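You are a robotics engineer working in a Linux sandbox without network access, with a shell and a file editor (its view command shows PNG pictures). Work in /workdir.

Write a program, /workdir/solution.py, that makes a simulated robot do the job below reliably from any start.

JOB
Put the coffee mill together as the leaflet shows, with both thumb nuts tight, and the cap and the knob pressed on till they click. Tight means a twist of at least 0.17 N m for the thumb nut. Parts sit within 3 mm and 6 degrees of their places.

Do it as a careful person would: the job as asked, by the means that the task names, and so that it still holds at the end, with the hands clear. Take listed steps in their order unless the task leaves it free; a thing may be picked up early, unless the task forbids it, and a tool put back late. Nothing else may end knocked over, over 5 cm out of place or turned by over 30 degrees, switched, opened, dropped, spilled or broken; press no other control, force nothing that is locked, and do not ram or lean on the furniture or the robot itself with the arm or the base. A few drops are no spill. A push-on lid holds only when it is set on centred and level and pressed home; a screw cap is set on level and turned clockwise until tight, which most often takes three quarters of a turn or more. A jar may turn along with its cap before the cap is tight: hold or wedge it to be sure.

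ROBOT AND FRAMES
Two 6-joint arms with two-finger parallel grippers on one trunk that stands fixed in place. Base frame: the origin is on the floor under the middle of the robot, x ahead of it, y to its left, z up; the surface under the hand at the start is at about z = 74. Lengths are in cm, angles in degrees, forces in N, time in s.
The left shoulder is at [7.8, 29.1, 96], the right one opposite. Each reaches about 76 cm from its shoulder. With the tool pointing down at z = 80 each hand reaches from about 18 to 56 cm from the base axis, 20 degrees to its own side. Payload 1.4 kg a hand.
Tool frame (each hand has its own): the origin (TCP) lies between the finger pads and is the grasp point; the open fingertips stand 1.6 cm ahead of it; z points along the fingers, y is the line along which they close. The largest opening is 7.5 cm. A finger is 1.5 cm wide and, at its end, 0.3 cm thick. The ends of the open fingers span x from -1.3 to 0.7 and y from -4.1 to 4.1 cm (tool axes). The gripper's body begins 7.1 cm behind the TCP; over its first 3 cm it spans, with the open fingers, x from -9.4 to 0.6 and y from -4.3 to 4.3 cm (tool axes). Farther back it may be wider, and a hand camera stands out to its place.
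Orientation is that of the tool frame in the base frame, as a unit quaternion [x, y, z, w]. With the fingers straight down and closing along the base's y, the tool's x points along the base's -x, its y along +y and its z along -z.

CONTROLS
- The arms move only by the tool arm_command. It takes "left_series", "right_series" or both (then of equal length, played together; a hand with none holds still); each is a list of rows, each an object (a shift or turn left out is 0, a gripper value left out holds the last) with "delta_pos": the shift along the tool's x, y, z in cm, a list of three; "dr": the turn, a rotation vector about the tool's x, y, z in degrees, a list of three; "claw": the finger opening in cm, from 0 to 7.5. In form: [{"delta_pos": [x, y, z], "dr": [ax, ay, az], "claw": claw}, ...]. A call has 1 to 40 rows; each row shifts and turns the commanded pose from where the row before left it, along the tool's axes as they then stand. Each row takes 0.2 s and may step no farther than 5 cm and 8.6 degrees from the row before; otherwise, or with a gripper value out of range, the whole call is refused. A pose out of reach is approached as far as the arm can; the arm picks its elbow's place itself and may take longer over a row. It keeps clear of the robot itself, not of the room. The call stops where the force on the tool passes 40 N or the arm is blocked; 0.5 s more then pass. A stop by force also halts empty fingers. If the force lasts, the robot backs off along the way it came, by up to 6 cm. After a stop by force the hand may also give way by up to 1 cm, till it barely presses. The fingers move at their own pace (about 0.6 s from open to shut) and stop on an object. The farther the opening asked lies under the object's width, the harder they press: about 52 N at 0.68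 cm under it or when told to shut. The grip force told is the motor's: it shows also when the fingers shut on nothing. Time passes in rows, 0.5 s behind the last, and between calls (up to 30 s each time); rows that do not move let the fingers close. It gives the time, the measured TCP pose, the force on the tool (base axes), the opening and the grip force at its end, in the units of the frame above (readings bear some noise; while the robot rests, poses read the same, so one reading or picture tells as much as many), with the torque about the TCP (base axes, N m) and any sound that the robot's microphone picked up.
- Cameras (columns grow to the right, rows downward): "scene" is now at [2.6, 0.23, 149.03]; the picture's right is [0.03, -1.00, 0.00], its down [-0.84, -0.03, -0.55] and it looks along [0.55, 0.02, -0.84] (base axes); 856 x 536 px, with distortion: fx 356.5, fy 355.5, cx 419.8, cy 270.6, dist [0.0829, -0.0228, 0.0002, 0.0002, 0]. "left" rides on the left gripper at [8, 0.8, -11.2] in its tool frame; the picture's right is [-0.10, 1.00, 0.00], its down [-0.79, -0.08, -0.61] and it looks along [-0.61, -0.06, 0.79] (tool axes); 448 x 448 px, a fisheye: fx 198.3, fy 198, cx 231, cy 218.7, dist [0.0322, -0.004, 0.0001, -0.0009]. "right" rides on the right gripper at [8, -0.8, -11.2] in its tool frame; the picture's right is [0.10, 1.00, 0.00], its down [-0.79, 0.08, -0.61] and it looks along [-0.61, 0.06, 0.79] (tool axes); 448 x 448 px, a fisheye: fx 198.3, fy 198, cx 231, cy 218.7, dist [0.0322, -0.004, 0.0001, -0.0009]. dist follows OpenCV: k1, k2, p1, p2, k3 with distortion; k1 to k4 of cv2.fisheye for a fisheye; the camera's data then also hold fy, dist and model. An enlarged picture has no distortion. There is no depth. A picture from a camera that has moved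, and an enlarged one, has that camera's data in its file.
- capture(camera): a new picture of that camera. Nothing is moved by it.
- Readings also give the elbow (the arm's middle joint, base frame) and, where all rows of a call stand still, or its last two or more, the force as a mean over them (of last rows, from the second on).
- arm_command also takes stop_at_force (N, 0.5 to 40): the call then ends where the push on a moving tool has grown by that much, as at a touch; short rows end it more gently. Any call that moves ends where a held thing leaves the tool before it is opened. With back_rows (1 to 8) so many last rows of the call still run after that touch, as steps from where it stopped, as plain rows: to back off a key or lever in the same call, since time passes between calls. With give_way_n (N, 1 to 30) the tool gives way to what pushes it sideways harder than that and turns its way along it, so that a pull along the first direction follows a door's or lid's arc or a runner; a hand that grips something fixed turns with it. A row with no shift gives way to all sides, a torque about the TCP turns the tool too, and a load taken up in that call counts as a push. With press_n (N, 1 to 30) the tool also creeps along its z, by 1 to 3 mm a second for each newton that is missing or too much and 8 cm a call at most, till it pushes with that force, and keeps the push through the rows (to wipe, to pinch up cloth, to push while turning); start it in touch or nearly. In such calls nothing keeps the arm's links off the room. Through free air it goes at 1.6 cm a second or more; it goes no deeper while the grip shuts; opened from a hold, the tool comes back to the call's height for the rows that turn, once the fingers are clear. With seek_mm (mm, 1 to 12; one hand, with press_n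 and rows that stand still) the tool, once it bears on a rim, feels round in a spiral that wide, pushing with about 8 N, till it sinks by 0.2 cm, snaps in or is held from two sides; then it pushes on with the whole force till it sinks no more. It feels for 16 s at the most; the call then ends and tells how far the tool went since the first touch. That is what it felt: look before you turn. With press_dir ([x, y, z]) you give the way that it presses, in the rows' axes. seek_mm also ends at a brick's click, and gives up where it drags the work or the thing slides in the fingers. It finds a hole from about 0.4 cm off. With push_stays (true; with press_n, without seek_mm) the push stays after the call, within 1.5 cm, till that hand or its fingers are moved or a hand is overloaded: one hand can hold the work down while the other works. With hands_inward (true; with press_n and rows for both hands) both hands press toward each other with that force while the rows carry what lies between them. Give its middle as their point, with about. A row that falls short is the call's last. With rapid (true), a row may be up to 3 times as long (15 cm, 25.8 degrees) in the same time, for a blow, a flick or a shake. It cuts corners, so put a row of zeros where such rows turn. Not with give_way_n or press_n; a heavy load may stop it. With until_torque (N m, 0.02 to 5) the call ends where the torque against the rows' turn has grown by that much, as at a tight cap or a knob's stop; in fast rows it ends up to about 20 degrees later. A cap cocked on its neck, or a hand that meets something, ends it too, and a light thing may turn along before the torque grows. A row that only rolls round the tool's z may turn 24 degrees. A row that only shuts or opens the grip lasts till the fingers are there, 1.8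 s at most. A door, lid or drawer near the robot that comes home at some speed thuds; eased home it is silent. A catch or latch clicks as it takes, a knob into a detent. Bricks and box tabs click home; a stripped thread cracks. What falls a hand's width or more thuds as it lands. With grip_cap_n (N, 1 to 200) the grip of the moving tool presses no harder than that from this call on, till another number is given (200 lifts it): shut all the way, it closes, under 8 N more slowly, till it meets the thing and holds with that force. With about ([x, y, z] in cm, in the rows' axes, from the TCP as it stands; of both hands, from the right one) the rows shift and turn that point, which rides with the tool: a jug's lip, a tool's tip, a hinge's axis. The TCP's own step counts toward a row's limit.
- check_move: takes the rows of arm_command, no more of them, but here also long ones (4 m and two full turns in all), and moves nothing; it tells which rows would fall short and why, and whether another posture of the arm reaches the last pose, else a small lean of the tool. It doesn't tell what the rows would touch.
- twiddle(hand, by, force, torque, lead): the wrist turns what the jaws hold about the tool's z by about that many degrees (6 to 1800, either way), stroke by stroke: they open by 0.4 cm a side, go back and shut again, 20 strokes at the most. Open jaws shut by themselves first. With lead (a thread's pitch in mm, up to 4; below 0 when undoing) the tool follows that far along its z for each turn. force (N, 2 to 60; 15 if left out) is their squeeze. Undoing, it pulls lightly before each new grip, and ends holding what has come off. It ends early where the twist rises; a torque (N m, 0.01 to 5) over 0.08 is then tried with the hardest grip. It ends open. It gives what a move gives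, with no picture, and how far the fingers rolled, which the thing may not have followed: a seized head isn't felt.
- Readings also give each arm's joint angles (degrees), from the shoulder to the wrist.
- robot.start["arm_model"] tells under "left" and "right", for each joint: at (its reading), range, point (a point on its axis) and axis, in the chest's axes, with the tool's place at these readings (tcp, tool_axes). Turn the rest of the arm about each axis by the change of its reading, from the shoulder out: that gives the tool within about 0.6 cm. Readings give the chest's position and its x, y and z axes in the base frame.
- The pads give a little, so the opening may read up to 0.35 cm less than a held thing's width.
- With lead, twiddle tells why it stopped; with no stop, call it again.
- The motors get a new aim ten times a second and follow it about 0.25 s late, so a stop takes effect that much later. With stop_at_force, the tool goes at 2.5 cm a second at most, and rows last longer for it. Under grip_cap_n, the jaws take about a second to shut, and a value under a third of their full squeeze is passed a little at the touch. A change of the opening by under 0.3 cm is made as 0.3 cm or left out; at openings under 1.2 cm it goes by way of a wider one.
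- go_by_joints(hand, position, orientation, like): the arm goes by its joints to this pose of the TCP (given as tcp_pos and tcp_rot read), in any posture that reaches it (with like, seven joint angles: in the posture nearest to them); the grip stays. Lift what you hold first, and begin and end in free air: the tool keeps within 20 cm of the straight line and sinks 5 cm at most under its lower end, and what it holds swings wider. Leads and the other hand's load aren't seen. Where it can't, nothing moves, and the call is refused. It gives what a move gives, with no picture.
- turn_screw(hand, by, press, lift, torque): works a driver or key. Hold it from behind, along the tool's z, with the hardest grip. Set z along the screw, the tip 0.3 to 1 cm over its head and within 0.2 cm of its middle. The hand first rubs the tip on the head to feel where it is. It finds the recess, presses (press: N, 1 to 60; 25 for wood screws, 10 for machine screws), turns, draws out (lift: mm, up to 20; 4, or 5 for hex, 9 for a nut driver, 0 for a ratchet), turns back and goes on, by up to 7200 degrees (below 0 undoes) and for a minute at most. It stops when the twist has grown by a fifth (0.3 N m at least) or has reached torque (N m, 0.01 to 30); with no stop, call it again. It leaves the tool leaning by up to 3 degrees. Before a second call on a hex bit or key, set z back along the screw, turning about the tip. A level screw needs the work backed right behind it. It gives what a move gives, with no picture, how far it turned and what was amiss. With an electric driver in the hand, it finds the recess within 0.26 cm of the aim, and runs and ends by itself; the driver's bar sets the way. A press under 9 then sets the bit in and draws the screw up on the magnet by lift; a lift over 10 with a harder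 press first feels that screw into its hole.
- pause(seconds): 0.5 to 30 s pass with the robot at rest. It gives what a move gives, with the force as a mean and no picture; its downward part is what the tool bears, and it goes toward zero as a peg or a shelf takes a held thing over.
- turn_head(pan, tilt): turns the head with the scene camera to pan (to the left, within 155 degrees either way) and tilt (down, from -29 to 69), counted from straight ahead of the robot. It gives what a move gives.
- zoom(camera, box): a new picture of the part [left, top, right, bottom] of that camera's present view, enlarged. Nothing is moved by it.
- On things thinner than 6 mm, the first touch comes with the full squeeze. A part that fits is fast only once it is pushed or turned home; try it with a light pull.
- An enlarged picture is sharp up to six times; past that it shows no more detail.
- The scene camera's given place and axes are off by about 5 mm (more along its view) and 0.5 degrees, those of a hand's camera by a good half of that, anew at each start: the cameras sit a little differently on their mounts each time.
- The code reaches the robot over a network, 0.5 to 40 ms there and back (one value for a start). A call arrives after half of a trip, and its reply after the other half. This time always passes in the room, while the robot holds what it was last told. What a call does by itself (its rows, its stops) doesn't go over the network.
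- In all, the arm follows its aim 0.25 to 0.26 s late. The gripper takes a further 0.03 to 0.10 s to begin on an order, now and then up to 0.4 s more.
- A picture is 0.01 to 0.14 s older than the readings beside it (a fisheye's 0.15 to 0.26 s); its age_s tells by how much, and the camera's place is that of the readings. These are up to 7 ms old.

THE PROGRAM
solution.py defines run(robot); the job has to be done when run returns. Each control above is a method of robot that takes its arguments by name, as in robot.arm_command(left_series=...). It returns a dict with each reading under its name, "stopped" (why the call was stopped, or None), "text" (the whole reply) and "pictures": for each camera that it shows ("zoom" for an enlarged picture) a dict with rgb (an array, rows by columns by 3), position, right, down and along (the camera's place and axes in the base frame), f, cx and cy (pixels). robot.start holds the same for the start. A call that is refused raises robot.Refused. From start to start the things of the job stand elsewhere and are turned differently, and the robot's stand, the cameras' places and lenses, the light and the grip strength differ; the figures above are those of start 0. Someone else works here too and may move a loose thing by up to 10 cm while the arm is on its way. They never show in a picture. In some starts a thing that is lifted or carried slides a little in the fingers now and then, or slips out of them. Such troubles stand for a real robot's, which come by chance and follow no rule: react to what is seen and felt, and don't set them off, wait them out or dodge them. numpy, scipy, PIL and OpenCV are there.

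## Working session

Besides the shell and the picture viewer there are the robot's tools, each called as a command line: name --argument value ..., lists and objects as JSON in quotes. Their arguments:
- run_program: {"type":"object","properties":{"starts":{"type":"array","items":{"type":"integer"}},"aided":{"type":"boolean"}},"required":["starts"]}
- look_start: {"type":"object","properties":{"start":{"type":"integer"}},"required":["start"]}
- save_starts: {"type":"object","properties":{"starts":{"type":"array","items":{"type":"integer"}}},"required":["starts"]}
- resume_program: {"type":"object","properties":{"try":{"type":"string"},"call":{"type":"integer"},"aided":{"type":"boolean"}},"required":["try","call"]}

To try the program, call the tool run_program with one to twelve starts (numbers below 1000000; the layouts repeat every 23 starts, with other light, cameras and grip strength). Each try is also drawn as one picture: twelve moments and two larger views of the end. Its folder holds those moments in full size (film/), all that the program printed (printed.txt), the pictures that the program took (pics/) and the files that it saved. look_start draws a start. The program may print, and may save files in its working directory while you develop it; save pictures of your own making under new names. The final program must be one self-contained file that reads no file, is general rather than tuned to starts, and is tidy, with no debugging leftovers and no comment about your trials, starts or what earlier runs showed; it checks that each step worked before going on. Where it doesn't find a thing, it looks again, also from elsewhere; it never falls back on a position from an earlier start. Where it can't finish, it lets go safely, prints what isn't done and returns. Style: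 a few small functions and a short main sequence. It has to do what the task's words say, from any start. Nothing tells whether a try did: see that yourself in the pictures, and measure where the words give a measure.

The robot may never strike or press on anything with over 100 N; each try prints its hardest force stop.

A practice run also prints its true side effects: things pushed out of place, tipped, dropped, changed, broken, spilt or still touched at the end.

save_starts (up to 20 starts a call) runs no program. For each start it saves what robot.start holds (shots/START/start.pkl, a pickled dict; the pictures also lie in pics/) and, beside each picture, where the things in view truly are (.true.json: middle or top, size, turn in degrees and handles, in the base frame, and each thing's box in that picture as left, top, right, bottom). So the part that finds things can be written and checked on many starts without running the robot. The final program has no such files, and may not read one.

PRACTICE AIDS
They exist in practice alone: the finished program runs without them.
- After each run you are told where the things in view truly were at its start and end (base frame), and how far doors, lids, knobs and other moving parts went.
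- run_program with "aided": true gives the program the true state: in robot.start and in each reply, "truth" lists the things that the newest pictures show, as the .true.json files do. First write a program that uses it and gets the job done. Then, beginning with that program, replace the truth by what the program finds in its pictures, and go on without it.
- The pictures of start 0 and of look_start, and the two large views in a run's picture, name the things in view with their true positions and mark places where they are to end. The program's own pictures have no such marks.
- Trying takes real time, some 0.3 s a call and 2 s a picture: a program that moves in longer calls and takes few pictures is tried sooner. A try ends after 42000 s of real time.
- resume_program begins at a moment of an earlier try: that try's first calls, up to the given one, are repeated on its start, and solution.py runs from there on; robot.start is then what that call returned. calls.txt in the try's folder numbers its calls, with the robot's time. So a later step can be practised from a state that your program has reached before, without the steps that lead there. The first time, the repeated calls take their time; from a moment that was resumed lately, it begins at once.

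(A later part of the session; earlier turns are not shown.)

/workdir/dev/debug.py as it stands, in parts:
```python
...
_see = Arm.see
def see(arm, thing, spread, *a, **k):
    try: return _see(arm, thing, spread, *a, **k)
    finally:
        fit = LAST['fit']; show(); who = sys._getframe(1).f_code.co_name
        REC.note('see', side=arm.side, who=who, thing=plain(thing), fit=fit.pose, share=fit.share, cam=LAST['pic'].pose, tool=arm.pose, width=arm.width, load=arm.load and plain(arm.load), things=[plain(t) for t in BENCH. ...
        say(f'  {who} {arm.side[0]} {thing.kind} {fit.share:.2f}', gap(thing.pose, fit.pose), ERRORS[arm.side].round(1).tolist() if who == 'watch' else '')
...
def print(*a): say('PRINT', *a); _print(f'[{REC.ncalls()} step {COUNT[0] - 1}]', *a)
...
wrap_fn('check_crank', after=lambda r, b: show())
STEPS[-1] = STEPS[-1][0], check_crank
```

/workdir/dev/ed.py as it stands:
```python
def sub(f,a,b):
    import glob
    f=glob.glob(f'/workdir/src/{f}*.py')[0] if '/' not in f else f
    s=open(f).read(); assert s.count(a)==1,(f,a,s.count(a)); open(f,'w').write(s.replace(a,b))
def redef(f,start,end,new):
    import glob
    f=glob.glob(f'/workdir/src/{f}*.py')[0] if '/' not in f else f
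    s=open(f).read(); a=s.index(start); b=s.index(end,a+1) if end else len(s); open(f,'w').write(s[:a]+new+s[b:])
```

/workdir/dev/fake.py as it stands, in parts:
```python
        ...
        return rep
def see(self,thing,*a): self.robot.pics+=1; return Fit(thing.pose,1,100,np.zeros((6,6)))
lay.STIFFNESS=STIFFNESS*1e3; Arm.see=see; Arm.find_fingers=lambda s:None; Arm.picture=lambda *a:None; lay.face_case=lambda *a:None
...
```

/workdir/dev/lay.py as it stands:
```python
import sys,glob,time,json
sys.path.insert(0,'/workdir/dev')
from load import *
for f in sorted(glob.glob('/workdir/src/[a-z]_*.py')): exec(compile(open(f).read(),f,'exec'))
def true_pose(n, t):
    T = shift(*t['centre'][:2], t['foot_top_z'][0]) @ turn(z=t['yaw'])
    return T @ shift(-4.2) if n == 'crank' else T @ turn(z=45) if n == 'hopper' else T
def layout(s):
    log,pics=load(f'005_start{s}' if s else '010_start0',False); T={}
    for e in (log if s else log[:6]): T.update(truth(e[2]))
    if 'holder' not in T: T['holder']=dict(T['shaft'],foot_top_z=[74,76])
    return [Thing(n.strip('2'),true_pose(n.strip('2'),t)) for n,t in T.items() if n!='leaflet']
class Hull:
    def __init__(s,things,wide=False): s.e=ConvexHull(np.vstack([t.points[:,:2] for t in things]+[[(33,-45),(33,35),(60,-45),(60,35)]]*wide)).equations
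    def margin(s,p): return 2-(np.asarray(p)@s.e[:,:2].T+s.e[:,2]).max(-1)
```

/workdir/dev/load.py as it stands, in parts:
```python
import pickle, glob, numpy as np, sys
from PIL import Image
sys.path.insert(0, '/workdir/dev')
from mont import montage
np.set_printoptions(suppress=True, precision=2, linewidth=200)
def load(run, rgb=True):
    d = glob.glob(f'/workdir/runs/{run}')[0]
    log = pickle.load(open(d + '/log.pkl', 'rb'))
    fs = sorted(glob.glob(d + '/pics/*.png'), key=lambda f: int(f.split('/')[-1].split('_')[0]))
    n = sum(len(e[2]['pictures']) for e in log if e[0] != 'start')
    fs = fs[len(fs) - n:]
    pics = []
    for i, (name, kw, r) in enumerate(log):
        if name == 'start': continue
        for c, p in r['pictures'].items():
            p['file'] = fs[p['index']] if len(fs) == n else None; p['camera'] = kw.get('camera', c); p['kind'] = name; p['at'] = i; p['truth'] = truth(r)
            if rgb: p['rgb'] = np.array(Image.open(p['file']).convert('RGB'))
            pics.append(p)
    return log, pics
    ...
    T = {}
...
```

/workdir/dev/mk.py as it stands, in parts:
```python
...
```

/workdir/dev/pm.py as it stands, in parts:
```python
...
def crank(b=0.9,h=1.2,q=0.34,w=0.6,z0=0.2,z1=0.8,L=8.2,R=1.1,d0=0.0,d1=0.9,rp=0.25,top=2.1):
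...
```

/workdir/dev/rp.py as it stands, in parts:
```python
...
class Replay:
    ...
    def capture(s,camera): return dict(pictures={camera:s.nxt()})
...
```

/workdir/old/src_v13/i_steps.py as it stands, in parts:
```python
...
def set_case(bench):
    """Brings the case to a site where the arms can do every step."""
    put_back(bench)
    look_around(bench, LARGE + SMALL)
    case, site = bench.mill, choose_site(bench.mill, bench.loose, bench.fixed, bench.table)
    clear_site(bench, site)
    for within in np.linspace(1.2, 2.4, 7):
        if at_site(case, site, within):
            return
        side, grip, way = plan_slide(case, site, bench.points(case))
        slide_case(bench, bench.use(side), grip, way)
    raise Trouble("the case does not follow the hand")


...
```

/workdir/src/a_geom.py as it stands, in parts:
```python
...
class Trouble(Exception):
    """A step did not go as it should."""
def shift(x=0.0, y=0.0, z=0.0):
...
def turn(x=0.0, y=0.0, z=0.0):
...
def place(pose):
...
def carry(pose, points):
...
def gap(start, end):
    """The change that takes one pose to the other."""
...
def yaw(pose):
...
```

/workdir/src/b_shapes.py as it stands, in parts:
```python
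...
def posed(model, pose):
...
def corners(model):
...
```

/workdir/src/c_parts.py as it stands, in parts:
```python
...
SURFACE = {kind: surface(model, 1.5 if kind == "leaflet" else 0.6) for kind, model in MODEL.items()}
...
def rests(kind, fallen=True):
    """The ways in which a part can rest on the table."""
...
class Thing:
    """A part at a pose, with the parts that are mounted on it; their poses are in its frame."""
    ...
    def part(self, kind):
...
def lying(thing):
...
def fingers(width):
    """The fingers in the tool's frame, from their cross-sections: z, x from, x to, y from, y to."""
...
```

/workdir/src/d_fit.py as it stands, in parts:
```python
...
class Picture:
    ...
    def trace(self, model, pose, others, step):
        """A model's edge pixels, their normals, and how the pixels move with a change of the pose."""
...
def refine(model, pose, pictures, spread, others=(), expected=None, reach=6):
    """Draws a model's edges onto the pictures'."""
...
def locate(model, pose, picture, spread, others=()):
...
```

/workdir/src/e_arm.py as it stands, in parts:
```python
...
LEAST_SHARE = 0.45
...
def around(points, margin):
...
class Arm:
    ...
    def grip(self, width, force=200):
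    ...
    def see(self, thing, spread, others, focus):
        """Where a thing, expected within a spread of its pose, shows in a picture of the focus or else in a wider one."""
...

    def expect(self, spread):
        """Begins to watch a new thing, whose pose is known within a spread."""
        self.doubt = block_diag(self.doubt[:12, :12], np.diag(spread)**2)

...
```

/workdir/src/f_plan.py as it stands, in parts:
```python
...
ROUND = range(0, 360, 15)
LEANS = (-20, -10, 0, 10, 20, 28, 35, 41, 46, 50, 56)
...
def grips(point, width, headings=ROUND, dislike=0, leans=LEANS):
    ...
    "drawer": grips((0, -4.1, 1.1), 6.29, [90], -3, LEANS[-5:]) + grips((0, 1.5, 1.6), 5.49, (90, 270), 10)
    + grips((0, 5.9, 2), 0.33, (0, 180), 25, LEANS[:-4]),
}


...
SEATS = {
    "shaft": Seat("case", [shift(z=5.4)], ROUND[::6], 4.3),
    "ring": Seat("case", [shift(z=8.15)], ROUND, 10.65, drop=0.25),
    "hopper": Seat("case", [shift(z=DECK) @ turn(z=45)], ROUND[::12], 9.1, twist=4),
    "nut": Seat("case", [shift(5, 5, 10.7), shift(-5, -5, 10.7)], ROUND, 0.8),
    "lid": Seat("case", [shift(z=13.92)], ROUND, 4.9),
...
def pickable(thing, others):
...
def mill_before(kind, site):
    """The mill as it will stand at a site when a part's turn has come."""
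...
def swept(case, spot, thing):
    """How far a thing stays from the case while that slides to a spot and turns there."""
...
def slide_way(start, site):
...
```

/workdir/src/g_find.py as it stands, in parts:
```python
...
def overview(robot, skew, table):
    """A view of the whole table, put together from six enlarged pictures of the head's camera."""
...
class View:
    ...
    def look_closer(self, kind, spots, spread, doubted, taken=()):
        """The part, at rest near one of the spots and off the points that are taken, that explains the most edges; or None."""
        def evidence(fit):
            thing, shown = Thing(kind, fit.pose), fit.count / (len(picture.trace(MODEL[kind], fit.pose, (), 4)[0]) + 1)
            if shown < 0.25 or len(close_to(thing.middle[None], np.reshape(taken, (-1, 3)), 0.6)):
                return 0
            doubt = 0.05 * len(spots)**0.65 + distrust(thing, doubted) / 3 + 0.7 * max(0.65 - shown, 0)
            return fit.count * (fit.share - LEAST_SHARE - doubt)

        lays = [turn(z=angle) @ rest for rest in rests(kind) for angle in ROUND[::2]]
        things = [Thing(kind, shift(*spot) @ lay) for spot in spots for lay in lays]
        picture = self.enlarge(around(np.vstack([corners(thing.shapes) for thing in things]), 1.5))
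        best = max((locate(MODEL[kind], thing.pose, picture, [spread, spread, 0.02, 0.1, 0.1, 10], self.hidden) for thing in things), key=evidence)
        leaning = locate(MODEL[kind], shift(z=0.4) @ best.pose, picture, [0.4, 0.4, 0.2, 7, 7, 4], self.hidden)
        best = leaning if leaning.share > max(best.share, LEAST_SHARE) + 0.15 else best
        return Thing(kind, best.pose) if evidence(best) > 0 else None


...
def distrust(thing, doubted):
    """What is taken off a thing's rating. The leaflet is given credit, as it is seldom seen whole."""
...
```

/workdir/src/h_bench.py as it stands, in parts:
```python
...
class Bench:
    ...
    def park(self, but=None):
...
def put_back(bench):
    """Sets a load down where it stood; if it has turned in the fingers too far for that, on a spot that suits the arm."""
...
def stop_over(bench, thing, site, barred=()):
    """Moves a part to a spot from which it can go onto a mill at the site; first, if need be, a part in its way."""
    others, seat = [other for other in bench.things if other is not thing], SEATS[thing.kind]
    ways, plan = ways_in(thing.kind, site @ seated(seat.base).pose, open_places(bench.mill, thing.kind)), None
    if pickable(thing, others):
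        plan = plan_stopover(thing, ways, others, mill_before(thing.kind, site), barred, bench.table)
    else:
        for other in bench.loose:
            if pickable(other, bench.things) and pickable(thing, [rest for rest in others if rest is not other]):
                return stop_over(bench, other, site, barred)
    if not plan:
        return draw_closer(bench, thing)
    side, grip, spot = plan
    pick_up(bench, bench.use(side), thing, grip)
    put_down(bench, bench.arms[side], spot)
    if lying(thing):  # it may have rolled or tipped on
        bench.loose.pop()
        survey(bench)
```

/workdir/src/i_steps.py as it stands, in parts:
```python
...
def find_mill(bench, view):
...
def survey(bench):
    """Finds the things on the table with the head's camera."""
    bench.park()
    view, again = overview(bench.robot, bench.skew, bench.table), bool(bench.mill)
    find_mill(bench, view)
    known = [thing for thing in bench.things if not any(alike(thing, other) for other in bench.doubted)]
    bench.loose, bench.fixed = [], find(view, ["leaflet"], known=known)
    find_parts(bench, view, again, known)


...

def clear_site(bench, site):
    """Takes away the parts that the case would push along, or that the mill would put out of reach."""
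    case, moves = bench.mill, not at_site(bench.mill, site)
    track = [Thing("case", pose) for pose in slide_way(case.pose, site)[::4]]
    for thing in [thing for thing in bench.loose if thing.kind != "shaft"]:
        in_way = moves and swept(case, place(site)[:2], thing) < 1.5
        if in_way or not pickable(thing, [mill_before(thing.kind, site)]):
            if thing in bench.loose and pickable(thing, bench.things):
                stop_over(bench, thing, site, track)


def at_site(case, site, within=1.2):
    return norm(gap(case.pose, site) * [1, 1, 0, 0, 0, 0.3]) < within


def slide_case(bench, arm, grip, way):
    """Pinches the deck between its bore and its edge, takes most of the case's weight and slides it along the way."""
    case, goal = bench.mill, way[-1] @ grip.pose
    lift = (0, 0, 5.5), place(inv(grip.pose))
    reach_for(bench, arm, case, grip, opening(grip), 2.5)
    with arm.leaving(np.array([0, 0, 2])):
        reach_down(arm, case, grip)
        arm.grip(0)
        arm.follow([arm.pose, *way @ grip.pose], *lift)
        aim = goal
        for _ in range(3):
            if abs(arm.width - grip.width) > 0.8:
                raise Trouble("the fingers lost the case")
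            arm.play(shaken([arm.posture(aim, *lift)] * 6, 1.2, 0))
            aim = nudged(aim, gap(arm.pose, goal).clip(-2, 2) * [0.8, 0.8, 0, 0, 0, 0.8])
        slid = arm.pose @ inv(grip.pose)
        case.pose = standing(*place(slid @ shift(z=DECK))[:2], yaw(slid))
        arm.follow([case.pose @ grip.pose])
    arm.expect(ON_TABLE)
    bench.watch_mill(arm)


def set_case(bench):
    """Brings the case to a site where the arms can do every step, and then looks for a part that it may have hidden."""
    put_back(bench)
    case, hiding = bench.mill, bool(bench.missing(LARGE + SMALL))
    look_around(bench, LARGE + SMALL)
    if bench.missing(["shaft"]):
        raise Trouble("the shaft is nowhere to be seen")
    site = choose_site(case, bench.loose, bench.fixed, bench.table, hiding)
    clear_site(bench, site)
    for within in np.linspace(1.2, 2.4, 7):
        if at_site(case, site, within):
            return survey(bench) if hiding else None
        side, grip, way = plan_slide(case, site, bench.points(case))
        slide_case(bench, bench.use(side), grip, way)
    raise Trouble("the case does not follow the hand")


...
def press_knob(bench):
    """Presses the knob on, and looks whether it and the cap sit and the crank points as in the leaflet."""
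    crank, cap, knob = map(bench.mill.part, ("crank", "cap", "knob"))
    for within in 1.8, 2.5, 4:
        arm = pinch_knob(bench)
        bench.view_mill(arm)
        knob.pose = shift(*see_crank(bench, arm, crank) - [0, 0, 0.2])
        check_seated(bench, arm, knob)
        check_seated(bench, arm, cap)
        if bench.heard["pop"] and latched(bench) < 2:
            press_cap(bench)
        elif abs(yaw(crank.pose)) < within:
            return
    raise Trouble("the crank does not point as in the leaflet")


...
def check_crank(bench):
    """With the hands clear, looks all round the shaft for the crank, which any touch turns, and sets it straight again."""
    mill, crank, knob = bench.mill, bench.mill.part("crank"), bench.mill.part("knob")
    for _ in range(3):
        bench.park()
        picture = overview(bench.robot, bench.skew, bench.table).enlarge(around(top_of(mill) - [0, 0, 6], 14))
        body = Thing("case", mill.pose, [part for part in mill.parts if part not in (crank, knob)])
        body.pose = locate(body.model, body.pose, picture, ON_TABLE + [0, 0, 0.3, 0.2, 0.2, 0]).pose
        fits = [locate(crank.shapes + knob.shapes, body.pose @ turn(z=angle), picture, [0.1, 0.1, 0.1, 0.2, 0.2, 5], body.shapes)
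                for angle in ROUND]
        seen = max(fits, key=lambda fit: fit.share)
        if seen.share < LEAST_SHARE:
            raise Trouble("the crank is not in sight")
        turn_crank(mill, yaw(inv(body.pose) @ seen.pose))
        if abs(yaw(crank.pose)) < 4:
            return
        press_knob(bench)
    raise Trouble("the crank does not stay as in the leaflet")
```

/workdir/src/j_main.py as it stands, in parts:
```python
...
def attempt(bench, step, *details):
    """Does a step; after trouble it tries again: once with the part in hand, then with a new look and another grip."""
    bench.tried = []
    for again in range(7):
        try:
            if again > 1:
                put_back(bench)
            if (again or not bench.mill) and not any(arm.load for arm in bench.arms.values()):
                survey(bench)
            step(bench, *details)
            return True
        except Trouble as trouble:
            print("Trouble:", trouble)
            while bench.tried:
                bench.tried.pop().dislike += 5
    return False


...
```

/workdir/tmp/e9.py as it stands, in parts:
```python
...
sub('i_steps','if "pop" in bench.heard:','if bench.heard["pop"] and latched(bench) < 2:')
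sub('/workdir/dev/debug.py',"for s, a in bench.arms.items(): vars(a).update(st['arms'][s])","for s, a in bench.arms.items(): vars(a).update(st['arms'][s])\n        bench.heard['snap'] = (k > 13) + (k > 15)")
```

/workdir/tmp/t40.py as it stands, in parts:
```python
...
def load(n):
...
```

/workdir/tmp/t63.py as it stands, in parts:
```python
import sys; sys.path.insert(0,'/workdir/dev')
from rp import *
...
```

```bash
cd /workdir && cat > tmp/e10.py <<'EOF'
import sys; sys.path.insert(0,'/workdir/dev')
from ed import *
sub('f_plan','''    + grips((0, 5.9, 2), 0.33, (0, 180), 25, LEANS[:-4]),
''','''    + grips((0, 5.9, 2), 0.33, (0, 180), 25, LEANS[:-4])
    + [grip for wall in (-2.58, 2.58) for grip in grips((wall, 1, 2), 0.33, (90, 270), 30, LEANS[:-1])],
''')
redef('e_arm','    def see(self','    def expect(','''    def see(self, thing, spread, others, focus, drops=(0,)):
        """Where a thing, expected within a spread of its pose, shows in a picture of the focus; or else in wider ones,
        as if it had dropped by so much."""
        fits, wide = [], 2.5 * np.asarray(spread) + [0.2, 0.2, 0.1, 0, 0, 1]
        for spread, margin, drop in (np.asarray(spread), 0.4, 0), *((wide, 2.2, drop) for drop in drops):
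            picture = self.picture(around(focus - [0, 0, drop], margin + 2 * spread[:2].max()))
            fit = locate(thing.model, shift(z=-drop) @ thing.pose, picture, spread, others)
            if spread[:3].max() > 0.9:
                fit = locate(thing.model, fit.pose, picture, spread / 2, others)
            fit = refine(thing.model, fit.pose, [picture], spread + [1, 1, 1, 3, 3, 3], others, reach=3)
            if fit.count > 0.5 * len(picture.trace(thing.model, thing.pose, others, 4)[0]):
                fits.append(fit)
                if fit.share > LEAST_SHARE + 0.15:
                    break
        best = max(fits, key=lambda fit: fit.share, default=None)
        if not best or best.share < LEAST_SHARE:
            raise Trouble(f"the {thing.kind} is not where it should be")
        return fits[0] if norm(gap(fits[0].pose, best.pose) * [1, 1, 1, 0.03, 0.03, 0]) < 0.25 else best

    def see_load(self, others):
        """Learns how the load lies in the fingers. One that is not seen there is to be put back; so is a hopper that has
        slid, as its hub is short."""
        load, errand, self.errand = Thing(self.load.kind, self.pose @ self.load.pose), self.errand, None
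        focus, others = corners(load.shapes), others + posed(fingers(self.width), self.pose)
        drops = 0, *np.arange(1.5, focus[:, 2].max() - carry(self.pose, (0, 0, 1.6))[2], 1.2)
        self.load.pose = inv(self.pose) @ self.see(load, [0.15, 0.15, 0.15, 2, 2, 2], others, focus, drops).pose
        if load.kind == "hopper" and gap(load.pose, self.pose @ self.load.pose)[2] < -0.4:
            raise Trouble("the hopper has slid in the fingers")
        self.errand = errand

''')
sub('g_find','''            doubt = 0.05 * len(spots)**0.65 + distrust(thing, doubted) / 3 + 0.7 * max(0.65 - shown, 0)
''','''            doubt = 0.05 * chances**0.65 + distrust(thing, doubted) / 3 + 0.7 * max(0.65 - shown, 0)
''')
sub('g_find','''        lays = [turn(z=angle) @ rest for rest in rests(kind) for angle in ROUND[::2]]
''','''        chances = np.clip(len(spots) * 3.5 / np.ptp(SURFACE[kind], axis=0).max(), 1, len(spots))  # of a false match
        lays = [turn(z=angle) @ rest for rest in rests(kind) for angle in ROUND[::2]]
''')
sub('h_bench','''    if lying(thing):  # it may have rolled or tipped on
        bench.loose.pop()
        survey(bench)
''','''    if lying(thing):  # it may have rolled or tipped on
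        bench.loose.pop()
    survey(bench)
''')
redef('i_steps','def clear_site(','def at_site(','''def clear_site(bench, site):
    """Takes away the parts that the case would push along, or that the mill would put out of reach."""
    def in_way(thing):
        return moves and swept(case, place(site)[:2], thing) < 1.5 or not pickable(thing, [mill_before(thing.kind, site)])

    case, moves = bench.mill, not at_site(bench.mill, site)
    track = [Thing("case", pose) for pose in slide_way(case.pose, site)[::4]]
    for _ in SEATS:
        things = [thing for thing in bench.loose if thing.kind != "shaft" and in_way(thing) and pickable(thing, bench.things)]
        if not things:
            return
        stop_over(bench, things[0], site, track)


''')
sub('i_steps','''    """Brings the case to a site where the arms can do every step, and then looks for a part that it may have hidden."""''','''    """Brings the case to a site where the arms can do every step."""''')
sub('i_steps','            return survey(bench) if hiding else None\n','            return\n')
sub('i_steps','''    put_back(bench)
    base = mill.part("crank")''','''    put_back(bench)
    clear_site(bench, mill.pose)
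    base = mill.part("crank")''')
sub('i_steps','''    for _ in range(3):
        bench.park()
        picture = overview''','''    for within in 2.5, 3.5, 5:
        bench.park()
        picture = overview''')
sub('i_steps','        if abs(yaw(crank.pose)) < 4:\n','        if abs(yaw(crank.pose)) < within:\n')
sub('j_main','''    """Does a step; after trouble it tries again: once with the part in hand, then with a new look and another grip."""''','''    """Does a step, after a look over the table if it works there. After trouble it tries again: once with the part in hand,
    then with a new look and another grip."""''')
sub('j_main','if (again or not bench.mill) and not','if (again or step in (learn_arms, set_case, fit)) and not')
EOF
python tmp/e10.py && sed -n '/^def fit(/,/^# ---/p' src/i_steps.py
```

```text
def fit(bench, kind):
    """Brings a loose part to its seat, by a stop on the table if one arm cannot do that in one grip."""
    mill, count = bench.mill, bench.mill.count(kind) + 1
    for arm in bench.arms.values():
        if arm.load and arm.errand is not None:
            return put_on(bench, arm)
    put_back(bench)
    clear_site(bench, mill.pose)
    base = mill.part("crank") if kind == "knob" else seated(SEATS[kind].base)
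    ways = ways_in(kind, base.pose, open_places(mill, kind))
    for least in ENOUGH, 2, 2, 2:
        if bench.missing([kind] * count):
            look_for(bench, Thing(kind, shift(z=-SEATS[kind].drop) @ ways[0, 0]))
        if mill.count(kind) == count:
            return
        things = [thing for thing in bench.loose if thing.kind == kind]
        for thing in things:
            plan = plan_carry(thing, mill.pose @ ways, bench.points(thing), least)
            if plan:
                side, grip, k = plan
                pick_up(bench, bench.use(side), thing, grip, ways[k, 0])
                return put_on(bench, bench.arms[side])
        if kind == "shaft" and not lying(things[0]):
            set_case(bench)
        else:
            stop_over(bench, things[0], mill.pose)
    raise Trouble(f"no arm can bring the {kind} to its place")


# ---------------------------------------------------------------- making the parts fast
```

```bash
cd /workdir && cat > tmp/t64.py <<'EOF'
import sys; sys.path.insert(0,'/workdir/dev')
from lay import *
for d in sorted(glob.glob('/workdir/runs/0[45]*/log.pkl')):
    log=pickle.load(open(d,'rb')); last=None; pend=None
    for name,kw,r in log:
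        if name!='note': continue
        if kw['what']=='see' and kw['things']:
            if pend is not None and kw['thing'][0]=='case' and kw['who']=='watch':
                print(d[14:26],pend[0],'head-hand',pend[1],'next watch',gap(kw['thing'][1],kw['fit'])[[0,1,5]].round(1).tolist(),round(kw['share'],2)); pend=None
            last=kw['things'][0][1]
        if kw['what']=='overview' and last is not None: pend=len(kw['things'][0][2]),gap(last,kw['things'][0][1])[[0,1,2,5]].round(1).tolist()
EOF
python tmp/t64.py | tail -45
```

```text
043_start305 2 head-hand [0.1, -0.0, -0.1, 0.6] next watch [0.1, 0.1, -0.4] 0.7
043_start305 4 head-hand [-0.1, -0.1, -0.1, 0.2] next watch [0.1, 0.0, -0.0] 0.78
043_start305 5 head-hand [-0.0, 0.0, -0.0, 0.1] next watch [-0.1, 0.1, -0.4] 0.75
043_start305 5 head-hand [-0.1, -0.1, -0.0, -0.1] next watch [-0.0, 0.1, 0.4] 0.82
043_start305 6 head-hand [0.1, -0.1, -0.1, 0.3] next watch [0.1, 0.2, 0.2] 0.76
043_start305 7 head-hand [-0.0, 0.0, -0.0, -0.0] next watch [-0.0, 0.0, 0.1] 0.78
043_start305 8 head-hand [-0.1, -0.0, -0.0, 0.0] next watch [0.0, -0.2, -0.2] 0.87
043_start305 9 head-hand [0.0, -0.1, -0.1, 0.5] next watch [-0.4, -0.2, -0.2] 0.59
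045_start101 2 head-hand [-0.1, 0.1, -0.3, 0.4] next watch [-0.1, 0.2, -0.5] 0.73
045_start102 6 head-hand [-0.3, -0.1, -0.4, -0.4] next watch [0.3, 0.1, 0.1] 0.82
045_start102 10 head-hand [0.0, -0.1, -0.3, -0.4] next watch [0.2, 0.5, -0.8] 0.61
045_start210 0 head-hand [0.0, 0.0, -0.0, -0.0] next watch [-0.2, 0.0, 0.2] 0.9
045_start210 5 head-hand [0.0, -0.1, -0.2, 0.2] next watch [-0.1, -0.1, -0.5] 0.67
046_start401 0 head-hand [-0.3, -0.2, -0.1, -0.9] next watch [0.1, 0.1, -0.1] 0.91
046_start402 0 head-hand [0.0, 0.0, 0.0, 0.0] next watch [-0.3, 0.6, 0.3] 0.82
046_start415 0 head-hand [0.0, -0.0, -0.1, 0.3] next watch [0.0, 0.3, -0.3] 0.83
048_start117 3 head-hand [-0.0, 0.0, 0.0, 0.0] next watch [-0.1, -0.2, -0.5] 0.79
048_start117 4 head-hand [0.1, -0.0, -0.1, 0.4] next watch [-0.1, -0.1, 0.5] 0.73
048_start118 3 head-hand [-0.1, -0.1, -0.4, 0.3] next watch [0.1, 0.2, -0.3] 0.77
048_start118 5 head-hand [0.1, -0.1, -0.2, 0.3] next watch [-0.0, 0.1, -0.1] 0.79
048_start120 6 head-hand [0.1, -0.2, -0.3, -0.4] next watch [-0.2, 0.2, 0.6] 0.82
049_start507 0 head-hand [-0.3, -0.4, -0.1, -2.8] next watch [-0.2, 0.0, -0.2] 0.84
049_start509 2 head-hand [-0.0, 0.0, -0.3, 0.1] next watch [-0.0, 0.2, -0.0] 0.77
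049_start509 2 head-hand [0.0, -0.1, -0.0, 0.0] next watch [-0.0, 0.1, -0.3] 0.75
055_start38/ 6 head-hand [-0.5, 0.1, -0.4, -0.2] next watch [0.4, 0.0, -0.3] 0.76
055_start601 5 head-hand [0.2, 0.2, -0.3, 0.0] next watch [-0.3, -0.1, 0.1] 0.77
055_start607 0 head-hand [0.0, -0.0, -0.1, 0.3] next watch [-0.0, -0.1, -0.1] 0.79
055_start637 10 head-hand [0.0, -0.4, -0.3, -0.0] next watch [-0.3, 0.8, -1.1] 0.61
055_start652 0 head-hand [-0.0, 0.0, -0.0, -0.1] next watch [-0.2, 0.4, 0.4] 0.81
057_start614 0 head-hand [-1.0, -0.2, -0.1, 0.7] next watch [-0.1, 0.2, -0.5] 0.89
057_start614 10 head-hand [-0.2, -0.2, -0.3, 0.5] next watch [-0.1, 0.7, -0.4] 0.71
057_start627 10 head-hand [0.0, 0.0, 0.0, -0.0] next watch [-0.7, 0.2, -0.2] 0.72
057_start631 5 head-hand [-0.2, 0.0, -0.4, -0.6] next watch [0.2, -0.2, 0.5] 0.77
057_start649 0 head-hand [0.0, -0.0, -0.0, 0.1] next watch [-0.3, 0.1, -0.6] 0.77
059_start705 0 head-hand [-0.6, -0.0, -0.4, 1.4] next watch [0.4, 0.2, -1.1] 0.91
059_start705 1 head-hand [-0.2, 0.0, -0.1, 0.5] next watch [0.1, 0.1, -0.4] 0.87
059_start710 2 head-hand [-0.1, 0.2, -0.3, 0.4] next watch [0.0, -0.3, -0.5] 0.85
059_start710 7 head-hand [-0.1, 0.1, -0.2, -0.0] next watch [0.1, 0.1, 0.0] 0.76
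059_start713 3 head-hand [0.1, -0.1, -0.3, -0.0] next watch [-0.1, 0.1, 0.1] 0.71
059_start713 4 head-hand [0.1, -0.2, -0.1, 0.4] next watch [-0.0, -0.3, 0.5] 0.76
059_start713 7 head-hand [0.1, -0.0, -0.1, 0.2] next watch [-0.1, 0.1, 0.0] 0.73
059_start716 0 head-hand [-5.2, -4.8, -0.0, -43.9] next watch [-0.2, 0.0, -0.8] 0.83
059_start716 5 head-hand [0.1, -0.1, -0.3, 0.2] next watch [-0.1, 0.0, -0.5] 0.8
059_start717 10 head-hand [-0.1, -0.1, -0.3, -0.4] next watch [-0.1, 0.1, -0.1] 0.71
059_start728 0 head-hand [-0.3, -0.1, -0.4, 0.1] next watch [0.1, 0.1, -0.1] 0.93
```

```bash
cd /workdir && cat > tmp/e11.py <<'EOF'
import sys; sys.path.insert(0,'/workdir/dev')
from ed import *
sub('i_steps','''    """Finds the things on the table with the head's camera."""
    bench.park()
    view, again = overview(bench.robot, bench.skew, bench.table), bool(bench.mill)
    find_mill(bench, view)
''','''    """Finds the things on the table with the head's camera. What the hands have measured of the mill stays if it agrees."""
    bench.park()
    view, again = overview(bench.robot, bench.skew, bench.table), bool(bench.mill)
    measured = again and bench.mill.pose
    find_mill(bench, view)
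    if again and norm(gap(measured, bench.mill.pose) * [1, 1, 1, 0.3, 0.3, 0.3]) < 0.8:
        bench.mill.pose = measured
''')
sub('/workdir/dev/debug.py','''def see(arm, thing, spread, *a, **k):''','''def see(arm, thing, spread, *a, **k):  ''')
EOF
python tmp/e11.py; cd dev; sed -i 's/^def see(self,thing,\*a): /def see(self,thing,*a): /' fake.py; (timeout 570 python fake.py '[0,2,4,6,8,10,12]' '[0]' > ../tmp/o1.txt 2>&1 & timeout 570 python fake.py '[1,3,5,7,9,11]' '[0]' > ../tmp/o2.txt 2>&1; wait); cat ../tmp/o1.txt ../tmp/o2.txt | cut -c1-330
```

```text
0 0 [40.  2.] 20 Rdrawer> Lslide Rshaft Rring Lhopper Lnut Lnut Llid Rspacer Rcrank Rcap Rknob Rdrawer | sim 1276 calls 455 pics 128 cpu 62 MB 130 []
2 0 [50. -0.] -130 Lslide Rshaft Rring Lhopper Lnut Lnut Llid Rspacer Rcrank* Rcap Rknob Rdrawer> Ldrawer | sim 1283 calls 472 pics 127 cpu 60 MB 145 []
4 0 [50. -4.] -130 Lhopper> Rslide Rshaft Rring Lhopper Lnut Lnut> Rnut Llid Rspacer Rcrank Rcap Rknob Ldrawer | sim 1316 calls 483 pics 129 cpu 71 MB 178 []
6 0 [40. -8.] 10 Rnut> Rslide Rshaft Rring Lhopper Rnut Rnut Rlid Rspacer Rcrank Rcap Rknob Ldrawer> Rdrawer | sim 1305 calls 473 pics 131 cpu 66 MB 178 []
8 0 [50. -4.] -130 Rslide Rshaft Rring Lhopper Lnut Rnut Llid Rspacer Rcrank* Rcap Rknob Ldrawer | sim 1210 calls 456 pics 121 cpu 58 MB 178 []
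10 0 [ 36. -16.] -20 Rcrank> Rslide Rshaft Lring Lhopper Lnut Lnut Llid Rspacer Rcrank Lcap Rknob Ldrawer> Rdrawer | sim 1346 calls 467 pics 134 cpu 71 MB 178 []
12 0 [40. 14.] 0 Rdrawer*> Lnut> Lslide Lshaft Rring Lhopper Lnut Lnut Llid Lspacer Rcrank> Lcrank Lcap Rknob Rdrawer | sim 1374 calls 482 pics 135 cpu 66 MB 192 []
1 0 [50.  4.] -140 Rring> Lspacer> Rnut> Lslide Rshaft Rring Lhopper Lnut Rnut Llid Lspacer Rcrank Lcap Rknob Ldrawer | sim 1362 calls 494 pics 133 cpu 73 MB 156 []
3 0 [50.  4.] -140 Rnut> Lslide Rshaft Lring Lhopper* Lnut Rnut DRAW Llid Lspacer Rcrank* Lcap Rknob Ldrawer | sim 1309 calls 477 pics 127 cpu 59 MB 156 []
5 0 [ 36. -16.] -10 Rdrawer*> Rnut> Rslide Rshaft Rring Rhopper Rnut Rnut Rlid Rspacer Rcrank Rcap Rknob Rdrawer | sim 1250 calls 453 pics 129 cpu 76 MB 159 []
7 0 [36.  8.] 30 Rdrawer> Lslide Rshaft Rring Lhopper Rnut Lnut Llid Lspacer Rcrank Rcap Lknob Rdrawer | sim 1246 calls 447 pics 126 cpu 58 MB 159 []
9 0 [50. -4.] -130 Rring> Rhopper> Llid> Rdrawer*> Rslide Rshaft Rring Rhopper Lnut Rnut Llid Rspacer Rcrank Rcap> Rcap Rknob Rdrawer | sim 1472 calls 522 pics 141 cpu 89 MB 159 []
11 0 [ 38. -14.] -20 Rcrank> Rslide Rshaft Rring Rhopper Lnut Lnut Llid Rspacer Rcrank Lcap Rknob Ldrawer> Rdrawer | sim 1326 calls 463 pics 134 cpu 66 MB 163 []
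```

```bash
cd /workdir && cat > tmp/x_fresh.py <<'EOF'

_run2 = run
def run(robot):
    pictures = {c: robot.capture(camera=c)['pictures'][c] for c in ('scene', 'left', 'right')}
    robot.start['pictures'] = pictures
    _run2(robot)
EOF
python dev/mk.py skip=1 stop=3 extra=tmp/x_fresh.py; sed -n 72,80p runs/062_start802/calls.txt
```

```text
72 184.3 s zoom
73 184.5 s zoom
74 192.4 s arm_command
75 193.2 s go_by_joints
76 194.5 s arm_command
77 202.2 s arm_command
78 203.3 s turn_head
79 203.3 s capture
80 203.3 s zoom
```

resume_program --try "062_start802" --call 77 --aided true

```text
start 802: the program ran to its end; ended at 202 s after 3 calls; force stops 0; side effects: none; picture: runs/063_start802/film.png
truly, at the start (base frame, cm): coffee mill case middle [56.5, -0.9, 79.7], turned 156.0 degrees; burr shaft middle [49.9, -17.1, 81.7], turned -118.0 degrees; ring burr middle [41.6, -7.7, 75.4], turned -66.0 degrees; bean hopper middle [58.3, 19.3, 76.3], turned 47.0 degrees; hopper lid middle [57.5, 35.7, 74.8], turned -61.0 degrees; steel spacer middle [59.4, -22.9, 74.5], turned 92.0 degrees; mill crank middle [51.7, -39.0, 75.0], turned 138.0 degrees; grounds drawer middle [40.3, 5.9, 76.2], turned 170.0 degrees; thumb nut middle [41.6, 20.1, 74.7], turned -170.0 degrees; thumb nut middle [39.6, 37.9, 74.7], turned 74.0 degrees; shaft cap middle [40.0, -18.9, 74.9], turned -84.0 degrees; crank knob middle [51.3, -28.2, 75.7], turned 132.0 degrees; shaft holder middle [49.9, -17.1, 75.0], turned -118.0 degrees
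truly, at the end (base frame, cm): coffee mill case middle [45.4, 7.6, 79.7], turned -141.0 degrees; burr shaft middle [52.8, 8.6, 84.2], turned -15.0 degrees; ring burr middle [41.6, -7.7, 75.4], turned -66.0 degrees; bean hopper middle [58.3, 19.3, 76.3], turned 47.0 degrees; hopper lid middle [57.5, 35.7, 74.8], turned -61.0 degrees; steel spacer middle [59.4, -22.9, 74.5], turned 92.0 degrees; mill crank middle [51.7, -39.0, 75.0], turned 138.0 degrees; grounds drawer middle [44.7, 47.8, 76.2], turned -121.0 degrees; thumb nut middle [41.6, 20.1, 74.7], turned -170.0 degrees; thumb nut middle [39.6, 37.9, 74.7], turned 74.0 degrees; shaft cap middle [40.0, -18.9, 74.9], turned -84.0 degrees; crank knob middle [51.3, -28.2, 75.7], turned 132.0 degrees
[0 step 0] File "solution.py", line 2098, in run
    if not attempt(bench, *step):
           ~~~~~~~^^^^^^^^^^^^^^
  File "solution.py", line 2209, in attempt
    return _attempt(bench, *step)
  File "solution.py", line 2086, in attempt
    step(bench, *details)
    ~~~~^^^^^^^^^^^^^^^^^
  File "solution.py", line 1687, in learn_arms
    case, first, pictures = bench.mill, bench.mill.pose, []
                                        ^^^^^^^^^^^^^^^
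AttributeError: 'NoneType' object has no attribute 'pose'

real 0 cpu 1 MB 94 feels 0
```

```bash
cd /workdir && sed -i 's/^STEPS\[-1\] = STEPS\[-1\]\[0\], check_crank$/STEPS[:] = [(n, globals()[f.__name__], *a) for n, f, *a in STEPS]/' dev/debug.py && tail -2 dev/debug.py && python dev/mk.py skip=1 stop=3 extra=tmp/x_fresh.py
```

```text
wrap_fn('check_crank', after=lambda r, b: show())
STEPS[:] = [(n, globals()[f.__name__], *a) for n, f, *a in STEPS]
```

resume_program --try "062_start802" --call 77 --aided true

```text
start 802: the program ran to its end; ended at 773 s after 199 calls; force stops 0; side effects: none; picture: runs/064_start802/film.png
truly, at the start (base frame, cm): coffee mill case middle [56.5, -0.9, 79.7], turned 156.0 degrees; burr shaft middle [49.9, -17.1, 81.7], turned -118.0 degrees; ring burr middle [41.6, -7.7, 75.4], turned -66.0 degrees; bean hopper middle [58.3, 19.3, 76.3], turned 47.0 degrees; hopper lid middle [57.5, 35.7, 74.8], turned -61.0 degrees; steel spacer middle [59.4, -22.9, 74.5], turned 92.0 degrees; mill crank middle [51.7, -39.0, 75.0], turned 138.0 degrees; grounds drawer middle [40.3, 5.9, 76.2], turned 170.0 degrees; thumb nut middle [41.6, 20.1, 74.7], turned -170.0 degrees; thumb nut middle [39.6, 37.9, 74.7], turned 74.0 degrees; shaft cap middle [40.0, -18.9, 74.9], turned -84.0 degrees; crank knob middle [51.3, -28.2, 75.7], turned 132.0 degrees; shaft holder middle [49.9, -17.1, 75.0], turned -118.0 degrees
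truly, at the end (base frame, cm): coffee mill case middle [45.4, 7.6, 79.7], turned -141.0 degrees; burr shaft middle [45.4, 7.6, 86.1], turned -53.0 degrees; ring burr middle [45.5, 7.6, 83.3], turned -56.0 degrees; bean hopper middle [58.3, 19.3, 76.3], turned 47.0 degrees; hopper lid middle [57.5, 35.7, 74.8], turned -61.0 degrees; steel spacer middle [59.4, -22.9, 74.5], turned 92.0 degrees; mill crank middle [51.7, -39.0, 75.0], turned 138.0 degrees; grounds drawer middle [44.7, 47.8, 76.2], turned -121.0 degrees; thumb nut middle [41.6, 20.1, 74.7], turned -170.0 degrees; thumb nut middle [39.6, 37.9, 74.7], turned 74.0 degrees; shaft cap middle [40.0, -18.9, 74.9], turned -84.0 degrees; crank knob middle [51.3, -28.2, 75.7], turned 132.0 degrees
[90 step 2] closer shaft [53.0, 8.9, 84.7] tilt 96 axis 71 share 0.58
[121 step 2] closer shaft [41.5, -36.0, 75.3] tilt 96 axis -90 share 0.74
real 706 cpu 214 MB 358 feels 0
```

```bash
cd /workdir && cp -r src old/src_v16 && python dev/mk.py
```

```text
(no output)
```

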